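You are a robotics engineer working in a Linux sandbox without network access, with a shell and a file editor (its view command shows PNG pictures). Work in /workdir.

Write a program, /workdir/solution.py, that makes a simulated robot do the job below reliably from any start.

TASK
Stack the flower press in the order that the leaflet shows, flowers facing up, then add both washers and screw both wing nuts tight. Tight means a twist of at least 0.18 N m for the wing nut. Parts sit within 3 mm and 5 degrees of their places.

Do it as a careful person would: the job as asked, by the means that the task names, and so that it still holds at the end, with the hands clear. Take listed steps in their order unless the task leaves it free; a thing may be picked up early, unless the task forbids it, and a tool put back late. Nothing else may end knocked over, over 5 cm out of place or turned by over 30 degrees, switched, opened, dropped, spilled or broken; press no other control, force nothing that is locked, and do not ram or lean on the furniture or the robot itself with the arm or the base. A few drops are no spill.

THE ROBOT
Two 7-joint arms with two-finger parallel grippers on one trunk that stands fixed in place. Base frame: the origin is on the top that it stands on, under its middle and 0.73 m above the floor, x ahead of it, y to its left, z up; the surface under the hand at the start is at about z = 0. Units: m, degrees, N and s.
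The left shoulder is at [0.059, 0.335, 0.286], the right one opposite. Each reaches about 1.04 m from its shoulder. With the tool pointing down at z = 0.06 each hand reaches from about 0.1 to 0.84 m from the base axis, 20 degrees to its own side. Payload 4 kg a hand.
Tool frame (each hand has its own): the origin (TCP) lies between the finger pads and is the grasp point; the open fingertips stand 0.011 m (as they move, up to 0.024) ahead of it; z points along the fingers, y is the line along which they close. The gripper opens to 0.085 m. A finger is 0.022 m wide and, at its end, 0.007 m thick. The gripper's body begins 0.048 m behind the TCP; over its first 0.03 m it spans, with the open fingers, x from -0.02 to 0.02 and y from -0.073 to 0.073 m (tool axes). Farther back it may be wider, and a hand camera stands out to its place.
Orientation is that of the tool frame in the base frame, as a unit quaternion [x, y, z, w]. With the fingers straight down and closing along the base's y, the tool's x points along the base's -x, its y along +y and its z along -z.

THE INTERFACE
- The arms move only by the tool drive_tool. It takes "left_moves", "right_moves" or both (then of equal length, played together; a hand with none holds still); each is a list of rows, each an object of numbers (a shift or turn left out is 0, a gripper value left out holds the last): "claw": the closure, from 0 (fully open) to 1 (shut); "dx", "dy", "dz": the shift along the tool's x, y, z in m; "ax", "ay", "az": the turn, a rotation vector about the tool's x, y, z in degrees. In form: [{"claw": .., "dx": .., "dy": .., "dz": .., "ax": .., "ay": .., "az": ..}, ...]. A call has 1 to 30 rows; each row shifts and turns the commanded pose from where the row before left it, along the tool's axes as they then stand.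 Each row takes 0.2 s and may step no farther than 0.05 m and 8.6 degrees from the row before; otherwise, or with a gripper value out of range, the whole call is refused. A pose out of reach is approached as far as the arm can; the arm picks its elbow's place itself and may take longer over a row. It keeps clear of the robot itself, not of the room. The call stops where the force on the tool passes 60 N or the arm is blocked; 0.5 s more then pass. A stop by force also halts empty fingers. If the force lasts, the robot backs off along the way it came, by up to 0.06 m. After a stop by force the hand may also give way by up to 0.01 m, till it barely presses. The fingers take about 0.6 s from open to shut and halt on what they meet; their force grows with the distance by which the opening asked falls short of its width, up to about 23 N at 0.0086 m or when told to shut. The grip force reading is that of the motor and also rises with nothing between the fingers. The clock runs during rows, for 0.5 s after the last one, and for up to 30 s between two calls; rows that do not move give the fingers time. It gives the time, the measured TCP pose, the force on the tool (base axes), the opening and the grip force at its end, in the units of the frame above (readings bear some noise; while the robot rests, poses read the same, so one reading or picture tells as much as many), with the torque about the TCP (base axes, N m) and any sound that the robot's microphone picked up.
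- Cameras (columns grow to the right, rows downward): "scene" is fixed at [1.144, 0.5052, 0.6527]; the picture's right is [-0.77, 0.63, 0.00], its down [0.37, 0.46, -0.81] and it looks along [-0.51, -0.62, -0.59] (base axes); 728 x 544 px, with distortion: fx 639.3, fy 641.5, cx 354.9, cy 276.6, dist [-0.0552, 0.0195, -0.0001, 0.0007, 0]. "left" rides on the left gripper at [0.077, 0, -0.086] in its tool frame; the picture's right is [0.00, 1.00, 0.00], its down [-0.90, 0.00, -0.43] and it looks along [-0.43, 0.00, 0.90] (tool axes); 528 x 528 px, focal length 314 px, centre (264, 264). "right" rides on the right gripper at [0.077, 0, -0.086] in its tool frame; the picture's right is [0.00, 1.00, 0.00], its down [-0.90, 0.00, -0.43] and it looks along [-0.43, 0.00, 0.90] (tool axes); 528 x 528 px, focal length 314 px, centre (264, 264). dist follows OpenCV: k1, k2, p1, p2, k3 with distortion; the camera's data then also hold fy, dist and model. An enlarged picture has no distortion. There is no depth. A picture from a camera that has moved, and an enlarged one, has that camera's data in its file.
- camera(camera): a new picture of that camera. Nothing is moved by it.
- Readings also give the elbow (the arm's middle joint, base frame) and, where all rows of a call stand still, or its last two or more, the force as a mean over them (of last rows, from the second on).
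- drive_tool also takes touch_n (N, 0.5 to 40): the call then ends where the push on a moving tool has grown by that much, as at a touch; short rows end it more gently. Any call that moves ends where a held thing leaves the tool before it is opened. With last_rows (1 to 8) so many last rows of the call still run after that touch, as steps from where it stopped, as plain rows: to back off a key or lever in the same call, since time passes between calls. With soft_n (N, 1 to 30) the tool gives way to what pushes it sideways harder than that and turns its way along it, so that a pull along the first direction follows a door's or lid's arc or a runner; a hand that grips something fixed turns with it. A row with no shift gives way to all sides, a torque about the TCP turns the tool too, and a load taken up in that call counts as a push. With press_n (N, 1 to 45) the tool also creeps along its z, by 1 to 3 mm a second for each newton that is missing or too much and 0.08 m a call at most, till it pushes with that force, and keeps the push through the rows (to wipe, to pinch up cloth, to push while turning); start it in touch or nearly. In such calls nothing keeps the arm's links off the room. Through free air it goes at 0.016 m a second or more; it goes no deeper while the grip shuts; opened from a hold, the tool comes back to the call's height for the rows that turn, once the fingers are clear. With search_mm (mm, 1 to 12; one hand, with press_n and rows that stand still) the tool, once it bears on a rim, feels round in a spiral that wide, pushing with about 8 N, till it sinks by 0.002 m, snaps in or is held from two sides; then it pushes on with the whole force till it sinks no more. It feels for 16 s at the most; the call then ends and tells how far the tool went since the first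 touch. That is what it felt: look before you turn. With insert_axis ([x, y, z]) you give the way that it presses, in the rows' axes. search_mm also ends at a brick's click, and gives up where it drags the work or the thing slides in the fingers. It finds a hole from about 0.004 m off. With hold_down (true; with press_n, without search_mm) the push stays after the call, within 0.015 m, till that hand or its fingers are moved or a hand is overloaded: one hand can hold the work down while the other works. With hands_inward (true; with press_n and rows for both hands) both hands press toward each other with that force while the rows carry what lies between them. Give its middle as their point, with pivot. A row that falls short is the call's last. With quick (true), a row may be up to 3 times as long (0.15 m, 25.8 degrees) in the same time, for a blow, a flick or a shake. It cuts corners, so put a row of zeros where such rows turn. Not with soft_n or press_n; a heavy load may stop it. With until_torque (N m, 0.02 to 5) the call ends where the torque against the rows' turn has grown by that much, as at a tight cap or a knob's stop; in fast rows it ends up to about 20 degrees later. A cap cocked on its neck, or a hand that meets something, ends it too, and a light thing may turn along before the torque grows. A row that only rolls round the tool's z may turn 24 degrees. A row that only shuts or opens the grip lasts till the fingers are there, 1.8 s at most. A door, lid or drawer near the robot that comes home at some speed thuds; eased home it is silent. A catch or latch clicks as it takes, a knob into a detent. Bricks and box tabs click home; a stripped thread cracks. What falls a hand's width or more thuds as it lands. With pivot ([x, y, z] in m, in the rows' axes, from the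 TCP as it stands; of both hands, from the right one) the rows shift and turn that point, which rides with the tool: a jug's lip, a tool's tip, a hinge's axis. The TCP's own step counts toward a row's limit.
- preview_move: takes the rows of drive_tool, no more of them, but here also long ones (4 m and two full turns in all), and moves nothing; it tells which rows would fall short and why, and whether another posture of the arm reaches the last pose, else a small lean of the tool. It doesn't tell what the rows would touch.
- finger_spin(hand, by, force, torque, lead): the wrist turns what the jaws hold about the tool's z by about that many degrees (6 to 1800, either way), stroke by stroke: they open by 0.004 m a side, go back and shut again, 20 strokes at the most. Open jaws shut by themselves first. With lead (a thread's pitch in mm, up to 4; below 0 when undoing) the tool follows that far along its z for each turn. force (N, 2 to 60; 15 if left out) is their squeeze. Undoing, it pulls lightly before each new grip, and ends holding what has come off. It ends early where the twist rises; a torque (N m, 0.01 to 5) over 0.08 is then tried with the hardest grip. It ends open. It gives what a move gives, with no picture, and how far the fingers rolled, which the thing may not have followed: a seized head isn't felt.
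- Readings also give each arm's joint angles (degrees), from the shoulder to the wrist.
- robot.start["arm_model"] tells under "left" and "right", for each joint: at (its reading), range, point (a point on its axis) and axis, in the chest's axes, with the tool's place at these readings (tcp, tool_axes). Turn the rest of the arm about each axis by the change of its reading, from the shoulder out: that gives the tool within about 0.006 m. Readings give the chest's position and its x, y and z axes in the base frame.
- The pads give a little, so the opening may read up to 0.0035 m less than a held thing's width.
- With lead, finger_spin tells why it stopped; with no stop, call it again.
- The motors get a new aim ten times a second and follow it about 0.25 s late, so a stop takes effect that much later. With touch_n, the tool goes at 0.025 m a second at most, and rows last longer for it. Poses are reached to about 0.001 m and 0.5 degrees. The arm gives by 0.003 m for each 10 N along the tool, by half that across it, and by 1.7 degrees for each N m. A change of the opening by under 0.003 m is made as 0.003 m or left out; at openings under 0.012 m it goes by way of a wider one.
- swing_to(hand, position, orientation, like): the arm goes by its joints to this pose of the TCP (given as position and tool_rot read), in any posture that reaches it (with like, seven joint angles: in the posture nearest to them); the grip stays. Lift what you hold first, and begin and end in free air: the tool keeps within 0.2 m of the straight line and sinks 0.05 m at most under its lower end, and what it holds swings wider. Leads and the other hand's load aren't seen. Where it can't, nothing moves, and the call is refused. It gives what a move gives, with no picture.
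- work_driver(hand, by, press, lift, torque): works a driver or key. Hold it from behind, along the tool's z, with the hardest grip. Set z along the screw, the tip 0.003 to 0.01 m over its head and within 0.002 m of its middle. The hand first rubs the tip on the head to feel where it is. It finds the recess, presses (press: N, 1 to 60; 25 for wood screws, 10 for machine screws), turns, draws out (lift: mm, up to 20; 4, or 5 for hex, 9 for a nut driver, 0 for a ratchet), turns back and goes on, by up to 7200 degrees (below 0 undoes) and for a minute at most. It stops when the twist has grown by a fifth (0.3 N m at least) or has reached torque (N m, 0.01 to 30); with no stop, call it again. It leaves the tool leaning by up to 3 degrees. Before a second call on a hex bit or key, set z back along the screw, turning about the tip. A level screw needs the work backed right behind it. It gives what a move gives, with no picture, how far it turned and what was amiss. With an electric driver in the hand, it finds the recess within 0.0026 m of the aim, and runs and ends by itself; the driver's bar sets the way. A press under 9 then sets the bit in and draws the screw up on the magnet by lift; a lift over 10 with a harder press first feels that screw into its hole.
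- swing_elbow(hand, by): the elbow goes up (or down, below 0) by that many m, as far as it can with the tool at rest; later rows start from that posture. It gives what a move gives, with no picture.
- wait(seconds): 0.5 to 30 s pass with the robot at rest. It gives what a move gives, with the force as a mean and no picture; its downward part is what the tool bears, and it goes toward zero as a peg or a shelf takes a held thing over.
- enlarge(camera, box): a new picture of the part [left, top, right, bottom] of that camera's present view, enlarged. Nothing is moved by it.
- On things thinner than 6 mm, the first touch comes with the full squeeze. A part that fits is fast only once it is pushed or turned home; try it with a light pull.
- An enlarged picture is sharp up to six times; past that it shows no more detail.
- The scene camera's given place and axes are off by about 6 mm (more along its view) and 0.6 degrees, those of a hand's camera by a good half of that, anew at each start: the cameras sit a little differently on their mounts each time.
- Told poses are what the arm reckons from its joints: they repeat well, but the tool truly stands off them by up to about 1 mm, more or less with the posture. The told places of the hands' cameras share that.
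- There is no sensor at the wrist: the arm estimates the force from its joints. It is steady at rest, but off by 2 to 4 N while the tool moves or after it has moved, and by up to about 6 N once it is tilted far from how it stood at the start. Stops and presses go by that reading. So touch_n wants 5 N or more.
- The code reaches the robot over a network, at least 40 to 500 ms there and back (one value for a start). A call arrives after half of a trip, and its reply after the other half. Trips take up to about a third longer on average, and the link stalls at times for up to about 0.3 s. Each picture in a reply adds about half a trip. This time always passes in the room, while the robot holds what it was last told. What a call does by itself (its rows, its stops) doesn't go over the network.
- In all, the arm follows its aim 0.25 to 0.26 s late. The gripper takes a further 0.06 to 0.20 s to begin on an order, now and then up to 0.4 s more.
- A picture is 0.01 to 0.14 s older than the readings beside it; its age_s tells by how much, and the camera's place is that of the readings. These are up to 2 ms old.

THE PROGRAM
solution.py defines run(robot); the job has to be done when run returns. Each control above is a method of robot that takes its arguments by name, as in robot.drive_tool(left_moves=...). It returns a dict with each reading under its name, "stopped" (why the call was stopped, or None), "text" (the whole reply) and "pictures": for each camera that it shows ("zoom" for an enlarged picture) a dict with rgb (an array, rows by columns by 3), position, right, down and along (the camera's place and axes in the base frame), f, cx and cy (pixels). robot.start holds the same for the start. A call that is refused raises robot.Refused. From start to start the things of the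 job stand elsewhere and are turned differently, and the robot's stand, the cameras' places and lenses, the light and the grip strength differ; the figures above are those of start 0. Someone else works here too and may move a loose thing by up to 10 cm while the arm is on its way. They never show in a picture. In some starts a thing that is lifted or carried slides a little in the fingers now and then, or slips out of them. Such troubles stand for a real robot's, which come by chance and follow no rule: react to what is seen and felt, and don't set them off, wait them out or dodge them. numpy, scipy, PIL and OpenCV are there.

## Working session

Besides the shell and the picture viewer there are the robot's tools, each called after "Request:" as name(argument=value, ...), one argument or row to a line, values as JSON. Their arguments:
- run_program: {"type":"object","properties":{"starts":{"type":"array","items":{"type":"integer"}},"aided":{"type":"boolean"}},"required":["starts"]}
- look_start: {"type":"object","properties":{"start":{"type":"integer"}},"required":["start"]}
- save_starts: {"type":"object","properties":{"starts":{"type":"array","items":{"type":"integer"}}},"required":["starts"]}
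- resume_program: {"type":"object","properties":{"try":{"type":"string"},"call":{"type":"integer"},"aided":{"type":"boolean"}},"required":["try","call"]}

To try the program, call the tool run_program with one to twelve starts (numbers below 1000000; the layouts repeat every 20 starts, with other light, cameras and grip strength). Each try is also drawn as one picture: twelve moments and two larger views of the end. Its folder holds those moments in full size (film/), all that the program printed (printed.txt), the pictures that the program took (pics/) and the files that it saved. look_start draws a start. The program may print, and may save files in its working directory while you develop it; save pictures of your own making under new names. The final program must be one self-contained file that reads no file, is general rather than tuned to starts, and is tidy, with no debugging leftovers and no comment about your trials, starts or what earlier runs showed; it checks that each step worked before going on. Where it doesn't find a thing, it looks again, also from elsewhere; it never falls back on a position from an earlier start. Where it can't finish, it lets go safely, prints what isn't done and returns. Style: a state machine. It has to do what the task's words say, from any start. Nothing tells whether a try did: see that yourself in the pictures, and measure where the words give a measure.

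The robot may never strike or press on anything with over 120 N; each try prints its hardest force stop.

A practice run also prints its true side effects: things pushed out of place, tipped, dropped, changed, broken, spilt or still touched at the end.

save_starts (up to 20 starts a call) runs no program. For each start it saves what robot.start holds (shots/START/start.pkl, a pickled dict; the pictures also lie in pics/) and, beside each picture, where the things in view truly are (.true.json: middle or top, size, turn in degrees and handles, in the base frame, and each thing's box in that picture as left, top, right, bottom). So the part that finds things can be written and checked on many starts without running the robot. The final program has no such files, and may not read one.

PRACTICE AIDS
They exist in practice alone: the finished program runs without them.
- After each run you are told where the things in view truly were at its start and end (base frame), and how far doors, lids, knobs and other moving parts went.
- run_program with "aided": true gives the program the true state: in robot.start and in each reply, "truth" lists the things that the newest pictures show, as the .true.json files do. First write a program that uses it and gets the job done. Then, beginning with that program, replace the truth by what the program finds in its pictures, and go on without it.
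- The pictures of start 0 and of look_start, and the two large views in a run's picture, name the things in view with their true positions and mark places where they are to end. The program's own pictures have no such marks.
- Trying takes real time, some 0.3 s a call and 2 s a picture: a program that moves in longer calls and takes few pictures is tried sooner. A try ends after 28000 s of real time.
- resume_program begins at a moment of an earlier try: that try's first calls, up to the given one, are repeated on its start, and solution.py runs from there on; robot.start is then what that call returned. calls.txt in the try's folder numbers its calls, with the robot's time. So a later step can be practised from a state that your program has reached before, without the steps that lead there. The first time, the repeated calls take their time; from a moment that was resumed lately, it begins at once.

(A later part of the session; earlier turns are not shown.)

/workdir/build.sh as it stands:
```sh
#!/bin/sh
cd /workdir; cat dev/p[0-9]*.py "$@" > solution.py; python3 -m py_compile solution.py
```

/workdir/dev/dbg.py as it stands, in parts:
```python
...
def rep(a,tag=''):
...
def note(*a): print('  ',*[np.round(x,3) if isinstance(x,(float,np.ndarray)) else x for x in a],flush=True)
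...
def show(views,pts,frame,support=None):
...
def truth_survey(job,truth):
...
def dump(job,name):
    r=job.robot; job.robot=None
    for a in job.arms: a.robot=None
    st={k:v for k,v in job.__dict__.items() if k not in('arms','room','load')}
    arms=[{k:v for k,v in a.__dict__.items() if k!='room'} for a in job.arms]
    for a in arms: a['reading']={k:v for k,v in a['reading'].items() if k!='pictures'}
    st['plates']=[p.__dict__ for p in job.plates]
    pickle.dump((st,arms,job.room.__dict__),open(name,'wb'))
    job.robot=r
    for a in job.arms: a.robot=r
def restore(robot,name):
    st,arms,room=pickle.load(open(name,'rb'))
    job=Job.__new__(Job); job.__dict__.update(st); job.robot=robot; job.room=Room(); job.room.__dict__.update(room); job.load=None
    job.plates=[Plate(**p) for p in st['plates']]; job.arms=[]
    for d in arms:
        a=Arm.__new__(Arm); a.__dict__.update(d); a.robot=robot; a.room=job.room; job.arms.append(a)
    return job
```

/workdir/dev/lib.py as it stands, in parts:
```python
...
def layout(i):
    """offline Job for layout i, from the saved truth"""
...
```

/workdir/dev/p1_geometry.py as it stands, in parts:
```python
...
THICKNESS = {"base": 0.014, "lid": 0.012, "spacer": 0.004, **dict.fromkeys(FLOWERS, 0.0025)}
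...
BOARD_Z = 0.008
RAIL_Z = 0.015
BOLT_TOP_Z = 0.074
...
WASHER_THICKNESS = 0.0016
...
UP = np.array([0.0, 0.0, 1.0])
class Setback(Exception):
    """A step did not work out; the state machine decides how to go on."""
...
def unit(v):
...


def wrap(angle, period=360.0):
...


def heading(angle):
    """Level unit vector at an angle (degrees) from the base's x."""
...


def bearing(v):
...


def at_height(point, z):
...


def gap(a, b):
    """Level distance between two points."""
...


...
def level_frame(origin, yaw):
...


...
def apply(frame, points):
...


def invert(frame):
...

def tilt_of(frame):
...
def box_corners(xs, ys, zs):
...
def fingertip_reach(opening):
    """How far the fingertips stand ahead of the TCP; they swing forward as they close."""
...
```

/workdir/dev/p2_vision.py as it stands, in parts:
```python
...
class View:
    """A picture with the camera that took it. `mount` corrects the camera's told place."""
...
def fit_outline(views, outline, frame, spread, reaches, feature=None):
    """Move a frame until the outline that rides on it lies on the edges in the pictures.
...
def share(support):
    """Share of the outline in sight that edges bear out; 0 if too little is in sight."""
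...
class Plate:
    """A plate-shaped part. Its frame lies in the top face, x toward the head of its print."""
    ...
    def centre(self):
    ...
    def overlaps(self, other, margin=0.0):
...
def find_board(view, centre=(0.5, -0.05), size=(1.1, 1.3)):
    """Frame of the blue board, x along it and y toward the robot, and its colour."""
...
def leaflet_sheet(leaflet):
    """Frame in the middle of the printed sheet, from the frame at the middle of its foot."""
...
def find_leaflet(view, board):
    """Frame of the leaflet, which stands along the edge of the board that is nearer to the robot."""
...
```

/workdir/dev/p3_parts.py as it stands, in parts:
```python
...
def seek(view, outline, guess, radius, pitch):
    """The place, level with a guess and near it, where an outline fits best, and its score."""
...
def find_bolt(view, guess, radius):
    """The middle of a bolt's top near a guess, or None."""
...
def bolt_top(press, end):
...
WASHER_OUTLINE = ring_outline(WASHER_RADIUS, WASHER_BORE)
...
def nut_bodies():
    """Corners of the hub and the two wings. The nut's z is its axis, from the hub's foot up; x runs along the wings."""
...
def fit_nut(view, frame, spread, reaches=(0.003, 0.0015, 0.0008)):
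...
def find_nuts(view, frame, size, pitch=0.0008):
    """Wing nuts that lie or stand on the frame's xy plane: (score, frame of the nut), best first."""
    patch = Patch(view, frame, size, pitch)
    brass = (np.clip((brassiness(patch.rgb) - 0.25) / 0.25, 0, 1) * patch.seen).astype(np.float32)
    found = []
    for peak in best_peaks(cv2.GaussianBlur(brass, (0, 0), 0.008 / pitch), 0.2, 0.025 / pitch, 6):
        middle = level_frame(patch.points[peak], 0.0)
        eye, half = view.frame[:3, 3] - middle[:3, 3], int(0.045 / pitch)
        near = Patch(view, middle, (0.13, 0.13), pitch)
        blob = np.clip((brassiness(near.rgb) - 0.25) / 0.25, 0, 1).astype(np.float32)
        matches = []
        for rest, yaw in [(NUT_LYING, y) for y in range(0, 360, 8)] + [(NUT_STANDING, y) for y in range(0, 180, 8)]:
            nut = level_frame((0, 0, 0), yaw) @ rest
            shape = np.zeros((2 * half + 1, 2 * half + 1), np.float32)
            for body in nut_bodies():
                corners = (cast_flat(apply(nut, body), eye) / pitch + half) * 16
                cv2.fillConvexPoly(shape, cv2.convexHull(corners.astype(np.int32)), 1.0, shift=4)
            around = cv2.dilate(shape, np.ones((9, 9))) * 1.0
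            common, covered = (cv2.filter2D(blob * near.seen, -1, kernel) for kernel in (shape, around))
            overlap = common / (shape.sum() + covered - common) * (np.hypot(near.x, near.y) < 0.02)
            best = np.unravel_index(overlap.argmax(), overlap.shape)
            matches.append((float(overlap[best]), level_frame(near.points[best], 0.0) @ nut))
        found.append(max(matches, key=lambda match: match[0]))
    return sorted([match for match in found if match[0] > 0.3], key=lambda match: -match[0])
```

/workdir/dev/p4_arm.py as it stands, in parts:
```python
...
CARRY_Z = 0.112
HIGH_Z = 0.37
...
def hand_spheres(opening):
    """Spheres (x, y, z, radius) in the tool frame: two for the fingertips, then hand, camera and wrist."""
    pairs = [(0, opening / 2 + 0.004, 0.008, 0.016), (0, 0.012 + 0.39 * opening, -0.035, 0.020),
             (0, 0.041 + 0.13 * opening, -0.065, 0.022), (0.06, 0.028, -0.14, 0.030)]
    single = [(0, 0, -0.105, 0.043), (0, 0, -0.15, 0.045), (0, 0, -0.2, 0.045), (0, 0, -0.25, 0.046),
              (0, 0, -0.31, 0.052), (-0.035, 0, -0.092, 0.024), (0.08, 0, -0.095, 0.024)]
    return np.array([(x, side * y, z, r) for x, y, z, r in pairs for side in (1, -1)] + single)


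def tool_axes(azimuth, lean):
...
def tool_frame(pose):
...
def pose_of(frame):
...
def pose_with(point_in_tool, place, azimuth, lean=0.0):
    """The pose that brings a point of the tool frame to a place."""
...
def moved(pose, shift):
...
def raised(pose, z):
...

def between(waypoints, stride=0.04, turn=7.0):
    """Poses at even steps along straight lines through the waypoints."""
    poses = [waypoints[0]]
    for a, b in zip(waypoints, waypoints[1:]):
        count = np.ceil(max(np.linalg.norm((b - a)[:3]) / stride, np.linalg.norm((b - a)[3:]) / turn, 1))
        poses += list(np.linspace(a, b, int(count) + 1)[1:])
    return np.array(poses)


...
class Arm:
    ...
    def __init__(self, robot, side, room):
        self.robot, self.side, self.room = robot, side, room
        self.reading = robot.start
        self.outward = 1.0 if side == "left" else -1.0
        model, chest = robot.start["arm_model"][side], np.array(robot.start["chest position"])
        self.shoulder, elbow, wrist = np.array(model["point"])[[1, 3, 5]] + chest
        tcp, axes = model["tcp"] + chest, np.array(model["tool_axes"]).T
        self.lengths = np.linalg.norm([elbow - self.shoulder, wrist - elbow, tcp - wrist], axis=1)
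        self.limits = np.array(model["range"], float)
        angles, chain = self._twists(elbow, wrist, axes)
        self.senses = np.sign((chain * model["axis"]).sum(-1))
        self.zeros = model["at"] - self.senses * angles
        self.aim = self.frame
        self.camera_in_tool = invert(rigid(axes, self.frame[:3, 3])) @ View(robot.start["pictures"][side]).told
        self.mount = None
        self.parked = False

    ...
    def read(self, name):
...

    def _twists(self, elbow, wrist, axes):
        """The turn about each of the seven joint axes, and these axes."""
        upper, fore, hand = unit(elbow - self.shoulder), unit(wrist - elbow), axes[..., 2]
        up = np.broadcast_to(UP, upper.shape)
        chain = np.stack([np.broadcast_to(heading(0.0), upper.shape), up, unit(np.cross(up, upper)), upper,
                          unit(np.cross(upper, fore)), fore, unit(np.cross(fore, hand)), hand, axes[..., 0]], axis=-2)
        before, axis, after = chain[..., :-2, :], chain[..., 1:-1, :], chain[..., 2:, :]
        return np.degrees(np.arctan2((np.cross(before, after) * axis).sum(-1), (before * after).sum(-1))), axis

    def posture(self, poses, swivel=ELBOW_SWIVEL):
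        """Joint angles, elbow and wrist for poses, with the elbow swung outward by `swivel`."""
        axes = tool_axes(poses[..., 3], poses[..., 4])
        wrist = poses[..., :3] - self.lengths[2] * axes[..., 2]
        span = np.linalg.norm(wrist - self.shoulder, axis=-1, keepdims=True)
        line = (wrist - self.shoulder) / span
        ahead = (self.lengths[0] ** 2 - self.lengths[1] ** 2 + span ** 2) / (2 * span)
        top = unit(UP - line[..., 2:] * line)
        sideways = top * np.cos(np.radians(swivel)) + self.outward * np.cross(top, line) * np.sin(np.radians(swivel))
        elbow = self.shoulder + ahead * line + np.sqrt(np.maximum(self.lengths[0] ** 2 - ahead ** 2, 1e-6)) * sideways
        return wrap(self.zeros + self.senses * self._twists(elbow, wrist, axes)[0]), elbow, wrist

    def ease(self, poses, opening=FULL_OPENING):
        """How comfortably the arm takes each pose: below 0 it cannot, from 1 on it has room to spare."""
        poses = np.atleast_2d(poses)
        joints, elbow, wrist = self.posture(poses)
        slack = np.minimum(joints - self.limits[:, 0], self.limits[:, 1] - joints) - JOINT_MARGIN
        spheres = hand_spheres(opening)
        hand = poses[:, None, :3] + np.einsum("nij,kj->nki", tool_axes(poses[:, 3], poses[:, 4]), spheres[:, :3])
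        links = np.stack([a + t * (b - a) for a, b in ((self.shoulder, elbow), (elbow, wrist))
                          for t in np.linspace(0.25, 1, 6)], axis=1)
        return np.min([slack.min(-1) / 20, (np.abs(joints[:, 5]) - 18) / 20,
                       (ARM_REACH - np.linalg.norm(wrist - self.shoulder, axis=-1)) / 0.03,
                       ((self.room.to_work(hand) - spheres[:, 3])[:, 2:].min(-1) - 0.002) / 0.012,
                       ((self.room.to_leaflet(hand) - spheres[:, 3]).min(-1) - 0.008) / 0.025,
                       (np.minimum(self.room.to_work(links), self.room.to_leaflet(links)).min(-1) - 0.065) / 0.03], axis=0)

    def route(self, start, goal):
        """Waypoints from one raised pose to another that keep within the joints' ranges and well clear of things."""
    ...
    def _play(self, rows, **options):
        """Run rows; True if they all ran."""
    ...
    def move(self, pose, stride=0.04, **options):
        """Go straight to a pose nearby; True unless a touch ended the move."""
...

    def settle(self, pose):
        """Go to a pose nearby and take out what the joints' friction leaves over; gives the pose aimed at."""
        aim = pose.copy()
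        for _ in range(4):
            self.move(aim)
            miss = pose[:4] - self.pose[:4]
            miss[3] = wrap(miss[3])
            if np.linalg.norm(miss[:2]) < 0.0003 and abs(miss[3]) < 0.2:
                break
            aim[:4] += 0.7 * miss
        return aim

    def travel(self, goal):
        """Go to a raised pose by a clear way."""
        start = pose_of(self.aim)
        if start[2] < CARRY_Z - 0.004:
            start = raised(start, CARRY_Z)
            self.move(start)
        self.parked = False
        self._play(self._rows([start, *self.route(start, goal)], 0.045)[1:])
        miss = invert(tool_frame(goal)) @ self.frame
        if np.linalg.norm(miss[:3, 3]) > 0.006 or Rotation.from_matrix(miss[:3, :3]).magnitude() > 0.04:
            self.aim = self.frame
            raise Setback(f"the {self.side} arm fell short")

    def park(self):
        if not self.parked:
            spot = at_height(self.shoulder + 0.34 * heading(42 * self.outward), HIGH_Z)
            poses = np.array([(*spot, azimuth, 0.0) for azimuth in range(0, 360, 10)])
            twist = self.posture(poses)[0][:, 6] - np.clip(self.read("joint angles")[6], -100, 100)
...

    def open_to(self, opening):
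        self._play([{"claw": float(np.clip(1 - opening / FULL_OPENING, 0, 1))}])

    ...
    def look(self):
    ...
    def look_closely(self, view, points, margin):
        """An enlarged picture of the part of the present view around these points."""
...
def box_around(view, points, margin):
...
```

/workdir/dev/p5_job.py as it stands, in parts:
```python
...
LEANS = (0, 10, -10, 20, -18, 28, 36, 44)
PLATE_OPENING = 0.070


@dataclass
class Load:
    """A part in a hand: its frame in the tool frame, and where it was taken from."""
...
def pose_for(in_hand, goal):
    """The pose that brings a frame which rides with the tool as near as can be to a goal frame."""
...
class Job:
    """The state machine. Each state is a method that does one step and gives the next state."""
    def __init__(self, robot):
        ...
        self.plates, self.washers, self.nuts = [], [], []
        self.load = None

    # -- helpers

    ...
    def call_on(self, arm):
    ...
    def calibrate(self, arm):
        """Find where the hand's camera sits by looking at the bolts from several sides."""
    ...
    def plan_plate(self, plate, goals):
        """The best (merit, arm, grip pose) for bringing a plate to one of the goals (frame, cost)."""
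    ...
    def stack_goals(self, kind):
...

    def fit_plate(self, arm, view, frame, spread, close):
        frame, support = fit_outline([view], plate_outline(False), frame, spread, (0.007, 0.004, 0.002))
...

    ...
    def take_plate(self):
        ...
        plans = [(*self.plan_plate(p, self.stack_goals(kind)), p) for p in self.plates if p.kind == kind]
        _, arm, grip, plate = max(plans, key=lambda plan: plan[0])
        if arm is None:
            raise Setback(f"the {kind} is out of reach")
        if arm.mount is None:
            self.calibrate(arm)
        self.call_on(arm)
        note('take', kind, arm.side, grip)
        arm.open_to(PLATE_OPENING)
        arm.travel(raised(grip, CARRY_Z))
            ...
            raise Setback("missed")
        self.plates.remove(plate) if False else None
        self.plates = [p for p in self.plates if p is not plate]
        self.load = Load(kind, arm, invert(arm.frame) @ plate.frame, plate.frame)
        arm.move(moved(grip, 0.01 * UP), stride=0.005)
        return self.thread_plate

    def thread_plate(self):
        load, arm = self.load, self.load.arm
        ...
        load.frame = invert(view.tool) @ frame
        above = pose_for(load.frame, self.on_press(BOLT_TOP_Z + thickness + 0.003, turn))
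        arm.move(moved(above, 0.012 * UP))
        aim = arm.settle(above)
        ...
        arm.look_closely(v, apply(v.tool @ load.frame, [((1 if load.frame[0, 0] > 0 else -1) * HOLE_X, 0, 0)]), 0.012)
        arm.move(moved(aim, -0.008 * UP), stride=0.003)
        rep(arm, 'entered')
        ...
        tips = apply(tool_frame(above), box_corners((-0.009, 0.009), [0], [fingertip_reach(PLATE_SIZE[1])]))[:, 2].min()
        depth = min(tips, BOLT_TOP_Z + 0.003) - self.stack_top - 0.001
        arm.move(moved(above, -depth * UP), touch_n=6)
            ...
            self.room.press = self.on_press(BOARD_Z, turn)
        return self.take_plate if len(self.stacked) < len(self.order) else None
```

```bash
cd /workdir; python3 - <<'E'
s=open('dev/p4_arm.py').read()
s=s.replace('''        tcp, axes = model["tcp"] + chest, np.array(model["tool_axes"]).T
''','''        tcp, axes = model["tcp"] + chest, np.array(model["tool_axes"]).T
''')
a=s.index('        angles, chain = self._twists'); b=s.index('        self.aim = self.frame')
s=s[:a]+s[b:]
a=s.index('    def _twists'); b=s.index('    def posture')
s=s[:a]+'''    def _joint_angles(self, elbow, wrist, axes):
        """The turn about each joint's axis, from the axis before it to the one after it."""
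        upper, fore, hand = unit(elbow - self.shoulder), unit(wrist - elbow), axes[..., 2]
        up = np.broadcast_to(UP, upper.shape)
        chain = np.stack([np.broadcast_to(heading(0.0), upper.shape), up, unit(np.cross(up, upper)), upper,
                          unit(np.cross(upper, fore)), fore, unit(np.cross(fore, hand)), hand, axes[..., 0]], axis=-2)
        before, axis, after = chain[..., :-2, :], chain[..., 1:-1, :], chain[..., 2:, :]
        turns = np.degrees(np.arctan2((np.cross(before, after) * axis).sum(-1), (before * after).sum(-1)))
        out = self.outward
        return wrap(turns * [-out, 1, out, 1, out, 1, out] + [90 * out, 0, 0, 0, 0, 0, -90 * out])

'''+s[b:]
s=s.replace("wrap(self.zeros + self.senses * self._twists(elbow, wrist, axes)[0])","self._joint_angles(elbow, wrist, axes)")
s=s.replace("(0, opening / 2 + 0.004, 0.008, 0.016)","(0, opening / 2 + 0.003, 0.010, 0.012)").replace("spheres[:, 3]).min(-1) - 0.008) / 0.025","spheres[:, 3]).min(-1) - 0.004) / 0.025")
s=s.replace("def between(waypoints, stride=0.04, turn=7.0)","def between(waypoints, stride=0.047, turn=8.3)").replace("self.route(start, goal)], 0.045)","self.route(start, goal)], 0.047)")
a=s.index('    def settle'); b=s.index('    def travel')
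s=s[:a]+'''    def close_in(self, pose, heights=(0.010, 0.004, 0.0)):
        """Come down to a pose in steps, taking out what the joints' friction leaves over; gives the pose aimed at."""
        trim = np.zeros(5)
        for height in (*heights, 0.0, 0.0):
            goal = moved(pose, height * UP)
            self.move(goal + trim)
            miss = goal - self.pose
            miss[3] = wrap(miss[3])
            note('close_in',height,miss[:3]*1000,miss[3:])
            if height == 0 and np.linalg.norm(miss[:2]) < 0.00045:
                break
            trim += 0.8 * miss
        return pose_of(self.aim)

'''+s[b:]
a=s.index('    def park'); b=s.index('    def open_to')
s=s[:a]+'''    def park(self, swing=False):
        """Wait high up at the robot's side, in the posture that the plans assume."""
        if self.parked:
            return
        spot = at_height(self.shoulder + 0.43 * heading(42 * self.outward), HIGH_Z)
        poses = np.array([(*spot, azimuth, 0.0) for azimuth in range(0, 360, 10)])
        pose = poses[np.abs(self.posture(poses)[0][:, 6] - np.clip(self.read("joint angles")[6], -80, 80)).argmin()]
        joints = self.posture(pose)[0]
        if swing:
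            self.move(raised(self.pose, HIGH_Z))
        else:
            self.travel(pose)
        if np.abs(joints - self.read("joint angles")).max() > 45 or gap(self.pose, spot) > 0.02:
            quaternion = Rotation.from_matrix(tool_axes(*pose[3:])).as_quat()
            self.reading = self.robot.swing_to(hand=self.side, position=spot.tolist(), orientation=quaternion.tolist(),
                                               like=joints.tolist())
            self.aim = tool_frame(pose)
            rep(self,'swung')
        self.parked = True

    def roll(self, angle, sink=0.0, step=24.0, **options):
        """Turn about the tool's own axis, clockwise as seen from the wrist; True unless it was stopped."""
        count = int(np.ceil(abs(angle) / step))
        self.aim = self.aim @ level_frame(sink * UP, angle)
        return self._play(count * [{"az": float(angle / count), "dz": float(sink / count)}], **options)

'''+s[b:]
open('dev/p4_arm.py','w').write(s)

s=open('dev/p3_parts.py').read()
s=s.replace("around = cv2.dilate(shape, np.ones((9, 9))) * 1.0","around = cv2.dilate(shape, np.ones((17, 17)))")
open('dev/p3_parts.py','w').write(s)

s=open('dev/p5_job.py').read()
s=s.replace("        self.load = None\n\n    # -- helpers","        self.vacated = []\n        self.load = None\n        self.washed, self.nutted = [], []\n\n    # -- helpers")
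s=s.replace('''        _, arm, grip, plate = max(plans, key=lambda plan: plan[0])
        if arm is None:
''','''        _, arm, grip, plate = max(plans, key=lambda plan: plan[0])
        then = self.thread_plate
        if arm is None:
            then = self.lay_aside
            plans = [(*self.plan_plate(p, self.resting_goals(kind)), p) for p in self.plates if p.kind == kind]
            _, arm, grip, plate = max(plans, key=lambda plan: plan[0])
        if arm is None:
''')
s=s.replace('''        self.plates.remove(plate) if False else None
''','''        self.vacated.append(level_frame(at_height(plate.centre, RAIL_Z), plate.yaw))
''')
s=s.replace('''        return self.thread_plate

    def thread_plate''','''        return then

    def lay_aside(self):
        load, arm = self.load, self.load.arm
        options = [(pose_for(load.frame, goal), goal, cost) for goal, cost in self.resting_goals(load.kind)]
        laid, goal, _ = max(options, key=lambda o: min(arm.ease([o[0], raised(o[0], CARRY_Z)], PLATE_OPENING).min(), 0.7) - o[2])
        arm.travel(raised(laid, CARRY_Z))
        arm.move(moved(laid, 0.012 * UP))
        arm.move(moved(laid, -0.002 * UP), touch_n=5)
        rep(arm, 'aside')
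        self.load = None
        arm.open_to(PLATE_OPENING)
        arm.move(raised(laid, CARRY_Z))
        self.plates.append(Plate(load.kind, goal))
        return self.take_plate

    def thread_plate''')
s=s.replace('''    def fit_plate(self''','''    def resting_goals(self, kind):
        """Free places on the rails from which a plate can be brought to the press."""
        goals = []
        for place in self.vacated:
            plate = Plate(kind, place @ level_frame(THICKNESS[kind] * UP, 0.0))
            if not any(plate.overlaps(other, 0.02) for other in self.plates):
                merit = self.plan_plate(plate, self.stack_goals(kind))[0]
                if np.isfinite(merit):
                    goals += [(plate.frame @ level_frame(0 * UP, turn), 0.7 - merit) for turn in (0.0, 180.0)]
        return goals

    def fit_plate(self''')
a=s.index("        arm.move(moved(above, 0.012 * UP))"); b=s.index("        arm.move(moved(aim, -0.008 * UP)")
s=s[:a]+"        aim = arm.close_in(above)\n"+s[b:]
s=s.replace("BOLT_TOP_Z + thickness + 0.003, turn))","BOLT_TOP_Z + thickness + 0.002, turn))").replace("min(tips, BOLT_TOP_Z + 0.003)","min(tips, BOLT_TOP_Z + 0.002)").replace("moved(aim, -0.008 * UP), stride=0.003)","moved(aim, -0.007 * UP), stride=0.003)")
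s=s.replace("return self.take_plate if len(self.stacked) < len(self.order) else None","return self.take_plate if len(self.stacked) < len(self.order) else self.take_washer")
s+='''
    # -- washers

    def choose(self, options):
        """The (arm, poses, ...) whose poses the arm takes best; options are (cost, opening, arm, poses, ...)."""
        def merit(option):
            cost, opening, arm, poses = option[:4]
            ease = arm.ease(poses, opening).min()
            return min(ease, 0.7) - cost - 0.05 * arm.parked - 0.1 * (arm.mount is None) - 10 * (ease < 0)

        best = max(options, key=merit, default=None)
        if best is None or merit(best) < -5:
            raise Setback("no arm can get there")
        return best[2:]

    def over_bolt(self, end, point_in_tool, azimuth, lean):
        """The pose that holds a point of the tool on a bolt's top, and the one from which both are seen."""
        top = bolt_top(self.room.press, end)
        return [pose_with(point_in_tool, top, azimuth, lean), moved(pose_with(point_in_tool + (0.028, 0, 0), top, azimuth, lean), 0.02 * UP)]

    def take_washer(self):
        place = at_height(self.washers[0], RAIL_Z + WASHER_THICKNESS)
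        tip = np.array([0, 0, fingertip_reach(0.018)])
        end = -1 if 1 in self.washed else 1
        along = bearing(self.room.board[:3, 1])
        options = []
        for arm, azimuth, lean in itertools.product(self.arms, (along, along + 180), (0, 10, -10, 20)):
            grip = pose_with(tip, at_height(place, RAIL_Z - 0.0035), azimuth, lean)
            if any(arm.ease(self.over_bolt(end, tip, a, lean)).min() > 0.1 for a in range(0, 360, 30)):
                options.append((abs(lean) / 60, 0.036, arm, [grip, raised(grip, CARRY_Z)]))
        arm, (grip, hover) = self.choose(options)
        if arm.mount is None:
            self.calibrate(arm)
        self.call_on(arm)
        arm.open_to(0.036)
        arm.travel(moved(hover, -0.03 * heading(hover[3])))
        view = arm.look()
        zoom = arm.look_closely(view, place, 0.025)
        found, score = seek(zoom, WASHER_OUTLINE, place, 0.012, 0.00015)
        note('washer', (found - place) * 1000, score)
        grip = moved(grip, found - place)
        arm.move(moved(grip, 0.02 * UP))
        aim = arm.close_in(moved(grip, 0.007 * UP), (0.0,))
        if not arm.move(moved(aim, -0.007 * UP), touch_n=6):
            raise Setback("the fingers met something")
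        arm.open_to(0.0)
        rep(arm, 'gripped')
        self.washers.pop(0)
        self.load = Load("washer", arm, invert(arm.frame) @ level_frame(found, grip[3]), found)
        arm.move(moved(grip, 0.01 * UP), stride=0.005)
        return self.thread_washer

    def fit_washer(self, zoom, in_hand):
        frame, support = fit_outline([zoom], WASHER_OUTLINE, zoom.tool @ in_hand, (0.002, 0.001, 0.002, 0.05, 0.1, 1e-4),
                                     (0.003, 0.0015, 0.0007))
        show([zoom], WASHER_OUTLINE[0], frame, support)
        return invert(zoom.tool) @ frame, share(support)

    def thread_washer(self):
        load, arm = self.load, self.load.arm
        end = -1 if 1 in self.washed else 1
        azimuth, lean = arm.pose[3:]
        _, (_, viewpoint) = self.choose([(abs(turn) / 1000, 0.018, arm, self.over_bolt(end, load.frame[:3, 3], azimuth + turn, lean))
                                         for turn in range(-180, 180, 15)])
        arm.travel(raised(viewpoint, max(viewpoint[2], CARRY_Z)))
        view = arm.look()
        guess = bolt_top(self.room.press, end)
        zoom = arm.look_closely(view, [guess, apply(view.tool, load.frame[:3, 3])], 0.014)
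        top = find_bolt(zoom, guess, 0.009)
        frame, support = self.fit_washer(zoom, load.frame)
        slid = invert(load.frame) @ frame
        note('in hand', slid[:3, 3] * 1000, np.degrees(cv2.Rodrigues(slid[:3, :3])[0].ravel()), support, (top - guess) * 1000)
        load.frame = frame
        above = pose_with(frame[:3, 3], top + (WASHER_THICKNESS + 0.0015) * UP, *viewpoint[3:])
        aim = arm.close_in(above, (0.008, 0.004, 0.0))
        zoom = arm.look_closely(view, apply(view.tool, load.frame[:3, 3]), 0.014)
        arm.move(moved(aim, -0.0055 * UP), touch_n=5)
        rep(arm, 'entered')
        zoom = arm.look_closely(view, apply(view.tool, load.frame[:3, 3]), 0.014)
        frame, support = self.fit_washer(zoom, load.frame)
        slid = invert(load.frame) @ frame
        note('entered', slid[:3, 3] * 1000, np.degrees(cv2.Rodrigues(slid[:3, :3])[0].ravel()), support)
        self.load = None
        arm.open_to(0.036)
        arm.move(raised(viewpoint, CARRY_Z))
        view = arm.look()
        zoom = arm.look_closely(view, top, 0.02)
        found, score = seek(zoom, WASHER_OUTLINE, at_height(top, self.stack_top + WASHER_THICKNESS), 0.005, 0.00015)
        note('washer laid', (found - top) * 1000, score)
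        self.washed.append(end)
        return self.take_washer if len(self.washed) < 2 else self.take_nut

    # -- wing nuts

    def sight_nut(self, arm, view, guess):
        found = find_nuts(view, level_frame(at_height(guess, BOARD_Z), 0.0), (0.1, 0.1))
        if not found:
            raise Setback("the nut is not where it was")
        nut = found[0][1]
        zoom = arm.look_closely(view, apply(nut, WING_TIP * UP), 0.024)
        nut = find_nuts(zoom, level_frame(at_height(apply(nut, 0.009 * UP), BOARD_Z), 0.0), (0.04, 0.04), 0.0006)[0][1]
        lying = tilt_of(nut) > 45
        nut, support = fit_nut(zoom, nut, (0.003, 0.0003, 0.003, 0.03, 0.15, 0.15) if lying else (0.003, 0.003, 0.0003, 0.01, 0.01, 0.15))
        note('nut', apply(nut, 0.009 * UP), bearing(nut[:3, 0]), tilt_of(nut), nut[2, 0], support)
        return nut

    def lying_grip(self, nut, lean):
        place = apply(nut, WING_TIP * UP)
        pose = pose_with((-0.003, 0, fingertip_reach(WING_SPAN) - 0.005), place, bearing(nut[:3, 2]), lean)
        lowest = apply(tool_frame(pose), box_corners((-0.009, 0.009), [0], [fingertip_reach(WING_SPAN)]))[:, 2].min()
        return moved(pose, (BOARD_Z + 0.0005 - lowest) * UP)

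    def standing_places(self):
        spots = [apply(self.room.board, (u, v, 0)) for u in (-0.19, -0.135, -0.09, 0.09, 0.135, 0.19) for v in (-0.11, -0.06, -0.01, 0.13)]
        return [s for s in spots if gap(s, self.room.press[:3, 3]) > 0.125]

    def take_nut(self):
        nut = self.nuts[0]
        options = []
        for arm, lean in itertools.product(self.arms, (-8, 0, 8)):
            grip = self.lying_grip(nut, lean)
            options.append(((lean + 8) / 40, NUT_OPENING, arm, [grip, raised(grip, CARRY_Z)]))
        arm, (grip, hover) = self.choose(options)
        if arm.mount is None:
            self.calibrate(arm)
        self.call_on(arm)
        arm.open_to(NUT_OPENING)
        arm.travel(hover)
        nut = self.sight_nut(arm, arm.look(), nut[:3, 3])
        grip = self.lying_grip(nut, grip[4])
        aim = arm.close_in(moved(grip, 0.016 * UP), (0.0,))
        arm.move(moved(aim, -0.02 * UP), touch_n=5)
        rep(arm, 'touched')
        note('vs grip', (arm.pose - grip)[:3] * 1000)
        arm.move(raised(aim, arm.pose[2] + 0.0025))
        rep(arm, 'backed')
        arm.open_to(0.0)
        rep(arm, 'gripped')
        self.nuts.pop(0)
        self.load = Load("nut", arm, invert(arm.frame) @ nut, nut)
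        arm.move(moved(grip, 0.01 * UP), stride=0.005)
        return self.stand_nut

    def stand_nut(self):
        load, arm = self.load, self.load.arm
        arm.move(raised(pose_of(arm.aim), CARRY_Z))
        view = arm.look()
        zoom = arm.look_closely(view, apply(view.tool @ load.frame, 0.009 * UP), 0.022)
        frame, support = fit_nut(zoom, zoom.tool @ load.frame, (0.002, 0.002, 0.002, 0.2, 0.1, 0.1))
        slid = invert(load.frame) @ invert(zoom.tool) @ frame
        note('in hand', slid[:3, 3] * 1000, np.degrees(cv2.Rodrigues(slid[:3, :3])[0].ravel()), support)
        load.frame = invert(zoom.tool) @ frame
        options = []
        for spot, azimuth, lean in itertools.product(self.standing_places(), range(0, 360, 30), (52, 58)):
            pose = pose_with(apply(load.frame, WING_TIP * UP), spot, azimuth, lean)
            pose[2] += BOARD_Z - apply(tool_frame(pose) @ load.frame, nut_bodies()[0])[:, 2].min()
            options.append(((58 - lean) / 20 + gap(spot, arm.pose) / 5, NUT_OPENING, arm, [pose, raised(pose, CARRY_Z)], spot))
        _, (pose, hover), spot = self.choose(options)
        note('stand at', pose, tilt_of(tool_frame(pose) @ load.frame))
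        arm.travel(hover)
        arm.move(moved(pose, 0.008 * UP))
        arm.move(moved(pose, -0.004 * UP), touch_n=5)
        rep(arm, 'set down')
        note('vs plan', (arm.pose - pose)[:3] * 1000)
        arm.look_closely(view, apply(view.tool @ load.frame, 0.009 * UP), 0.022)
        self.load = None
        arm.open_to(NUT_OPENING + 0.005)
        arm.look_closely(view, apply(view.tool @ load.frame, 0.009 * UP), 0.03)
        arm.move(hover)
        self.standing = level_frame(spot, pose[3] + 90)
        return self.lift_nut

    def standing_grip(self, nut, turn):
        return pose_with((0, 0, fingertip_reach(WING_SPAN) - 0.008), apply(nut, WING_TIP * UP), bearing(nut[:3, 0]) + turn)

    def lift_nut(self):
        nut = self.standing
        end = -1 if 1 in self.nutted else 1
        options = []
        for arm, turn in itertools.product(self.arms, (90, -90)):
            grip = self.standing_grip(nut, turn)
            if self.screwing_azimuth(arm, end)[1] > 0:
                options.append((0.0, NUT_OPENING, arm, [grip, raised(grip, CARRY_Z)]))
        arm, (grip, hover) = self.choose(options)
        if arm.mount is None:
            self.calibrate(arm)
        self.call_on(arm)
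        arm.open_to(NUT_OPENING)
        arm.travel(hover)
        nut = self.sight_nut(arm, arm.look(), nut[:3, 3])
        if tilt_of(nut) > 45:
            raise Setback("the nut did not stay up")
        grip = self.standing_grip(nut, 90 if heading(bearing(nut[:3, 0]) + 90) @ heading(grip[3]) > 0 else -90)
        arm.close_in(grip, (0.02, 0.008, 0.0))
        arm.open_to(0.0)
        rep(arm, 'gripped')
        self.load = Load("nut", arm, invert(arm.frame) @ nut, nut)
        arm.move(moved(grip, 0.01 * UP), stride=0.005)
        return self.start_nut

    def screwing_azimuth(self, arm, end):
        """Where a stroke of half a turn begins best on a bolt, and how easily the arm takes it."""
        top = bolt_top(self.room.press, end)
        ease = arm.ease(np.array([(*at_height(top, BOLT_TOP_Z + 0.02), azimuth, 0.0) for azimuth in range(0, 360, 10)]), NUT_OPENING)
        strokes = np.minimum(np.min([np.roll(ease, k) for k in range(-1, 21)], axis=0), 2.0)
        return 10.0 * strokes.argmax(), strokes.max()

    def start_nut(self):
        load, arm = self.load, self.load.arm
        end = -1 if 1 in self.nutted else 1
        azimuth = self.screwing_azimuth(arm, end)[0]
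        viewpoint = self.over_bolt(end, load.frame[:3, 3], azimuth, 0.0)[1]
        arm.travel(raised(viewpoint, max(viewpoint[2], CARRY_Z)))
        view = arm.look()
        guess = bolt_top(self.room.press, end)
        top = find_bolt(arm.look_closely(view, guess, 0.014), guess, 0.009)
        zoom = arm.look_closely(view, apply(view.tool @ load.frame, 0.007 * UP), 0.018)
        frame, support = fit_nut(zoom, zoom.tool @ load.frame, (0.001, 0.002, 0.002, 0.1, 0.03, 0.05))
        slid = invert(load.frame) @ invert(zoom.tool) @ frame
        note('in hand', slid[:3, 3] * 1000, np.degrees(cv2.Rodrigues(slid[:3, :3])[0].ravel()), support, (top - guess) * 1000)
        load.frame = invert(zoom.tool) @ frame
        note('nut in tool', load.frame[:3, 3] * 1000, load.frame[:3, 2])
        self.top, self.view = top, view
        self.above = pose_with(load.frame[:3, 3], top + 0.0015 * UP, azimuth)
        self.aim = arm.close_in(self.above, (0.008, 0.004, 0.0))
        return None
'''
s=s.replace("PLATE_OPENING = 0.070","PLATE_OPENING = 0.070\nNUT_OPENING = 0.046\nWING_SPAN = 0.0338\nWING_TIP = 0.012")
open('dev/p5_job.py','w').write(s)

s=open('dev/dbg.py').read()
s=s.replace("if k not in('arms','room','load')}","if k not in('arms','room','load','view')}\n    st['load']=None if job.load is None else (job.load.kind,job.arms.index(job.load.arm),job.load.frame,job.load.origin)")
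s=s.replace("job.room.__dict__.update(room); job.load=None","job.room.__dict__.update(room)").replace("job.arms.append(a)\n    return job","job.arms.append(a)\n    if st['load']: k,i,f,o=st['load']; job.load=Load(k,job.arms[i],f,o)\n    return job")
s+='''
class Counted:
    def __init__(s,r): s.r=r; s.n=0; s.start=r.start; s.Refused=r.Refused
    def __getattr__(s,k):
        f=getattr(s.r,k)
        def g(**kw): s.n+=1; s.last=f(**kw); return s.last
        return g
'''
open('dev/dbg.py','w').write(s)
E
cat > dev/e4.py <<'E'
def run(robot):
    robot=Counted(robot); job=Job(robot)
    for a in job.arms: a.park(True)
    r=robot.camera(camera='scene'); sv=View(r['pictures']['scene']); job.room.board=b=find_board(sv)
    truth_survey(job,r['truth']); job.room.leaflet=find_leaflet(sv,b); T=job.nuts; job.nuts=[]
    Z=[View(robot.enlarge(camera='scene',box=box_around(sv,apply(b,box_corners((-s*0.09,s*0.39),(-0.17,0.17),[0])),0.01))['pictures']['zoom']) for s in (1,-1)]
    robot.enlarge(camera='scene',box=box_around(sv,apply(leaflet_sheet(job.room.leaflet),box_corners((-0.21,0.21),(-0.152,0.152),[0])),0.015))
    for c,yaw in T:
        n=max([n for z in Z for n in find_nuts(z,level_frame(at_height(c,BOARD_Z),0),(0.08,0.08))],key=lambda n:n[0])[1]
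        n[:2,3]+=(c-apply(n,0.009*UP))[:2]; job.nuts.append(n)
    state=job.take_plate
    while state:
        print('STATE',state.__name__,'call',robot.n,flush=True); dump(job,'job%d.pkl'%robot.n)
        state=state()
    print('END call',robot.n); dump(job,'job%d.pkl'%robot.n)
E
./build.sh dev/dbg.py dev/e4.py; cat > t.py <<'E'
exec(open('dev/lib.py').read())
for i in (1,4,8,13):
    job=layout(i); a=job.arms[0]; print(a.posture(np.array([0.549,0.0534,0.125,-25.1,0]),-15)[0].round(), job.arms[1].posture(np.array([0.6266,-0.1693,0.1254,-78,0]),11)[0].round())
    job.stacked=job.order[:8]; far=max([p for p in job.plates if p.kind=='spacer'],key=lambda p:p.centre[0]-p.centre[1]*0.3)
    job.vacated=[level_frame(at_height(p.centre,RAIL_Z),p.yaw) for p in job.plates if p is not far and p.kind!='lid']; job.plates=[p for p in job.plates if p is far or p.kind=='lid']
    t=time.time(); print(i,job.plan_plate(far,job.resting_goals('spacer'))[::2],time.time()-t,[job.screwing_azimuth(a,1) for a in job.arms])
E
python3 t.py
```

```text
[ 41.  45.  21.  77. -17.  62.   7.] [   9.   47.  -15.   70.   12.   64. -102.]
1 (np.float64(-0.5572050262729277), array([  0.8211,  -0.0396,   0.0316, 313.    ,  36.    ])) 0.336467981338501 [(np.float64(30.0), np.float64(1.605334075329597)), (np.float64(140.0), np.float64(1.9100192082284455))]
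[ 41.  45.  21.  77. -17.  62.   7.] [   9.   47.  -15.   70.   12.   64. -102.]
4 (np.float64(0.13655351823576417), array([  0.7534,  -0.0431,   0.032 , 313.    ,  20.    ])) 0.40357255935668945 [(np.float64(20.0), np.float64(1.3695161847427315)), (np.float64(130.0), np.float64(1.3060967126510652))]
[ 41.  44.  21.  78. -17.  61.   8.] [   9.   47.  -15.   70.   12.   64. -102.]
8 (np.float64(-0.9315706678823374), array([  0.8211,  -0.0396,   0.0316, 313.    ,  36.    ])) 0.32956838607788086 [(np.float64(20.0), np.float64(1.547739217484518)), (np.float64(140.0), np.float64(1.9731104048563382))]
[ 41.  45.  21.  75. -16.  62.   7.] [   9.   48.  -14.   69.   12.   65. -102.]
13 (np.float64(-0.24264334853202685), array([  0.7167,  -0.1473,   0.032 , 313.    ,  28.    ])) 0.40259718894958496 [(np.float64(10.0), np.float64(1.5140889719490105)), (np.float64(130.0), np.float64(1.0402124714568455))]
```

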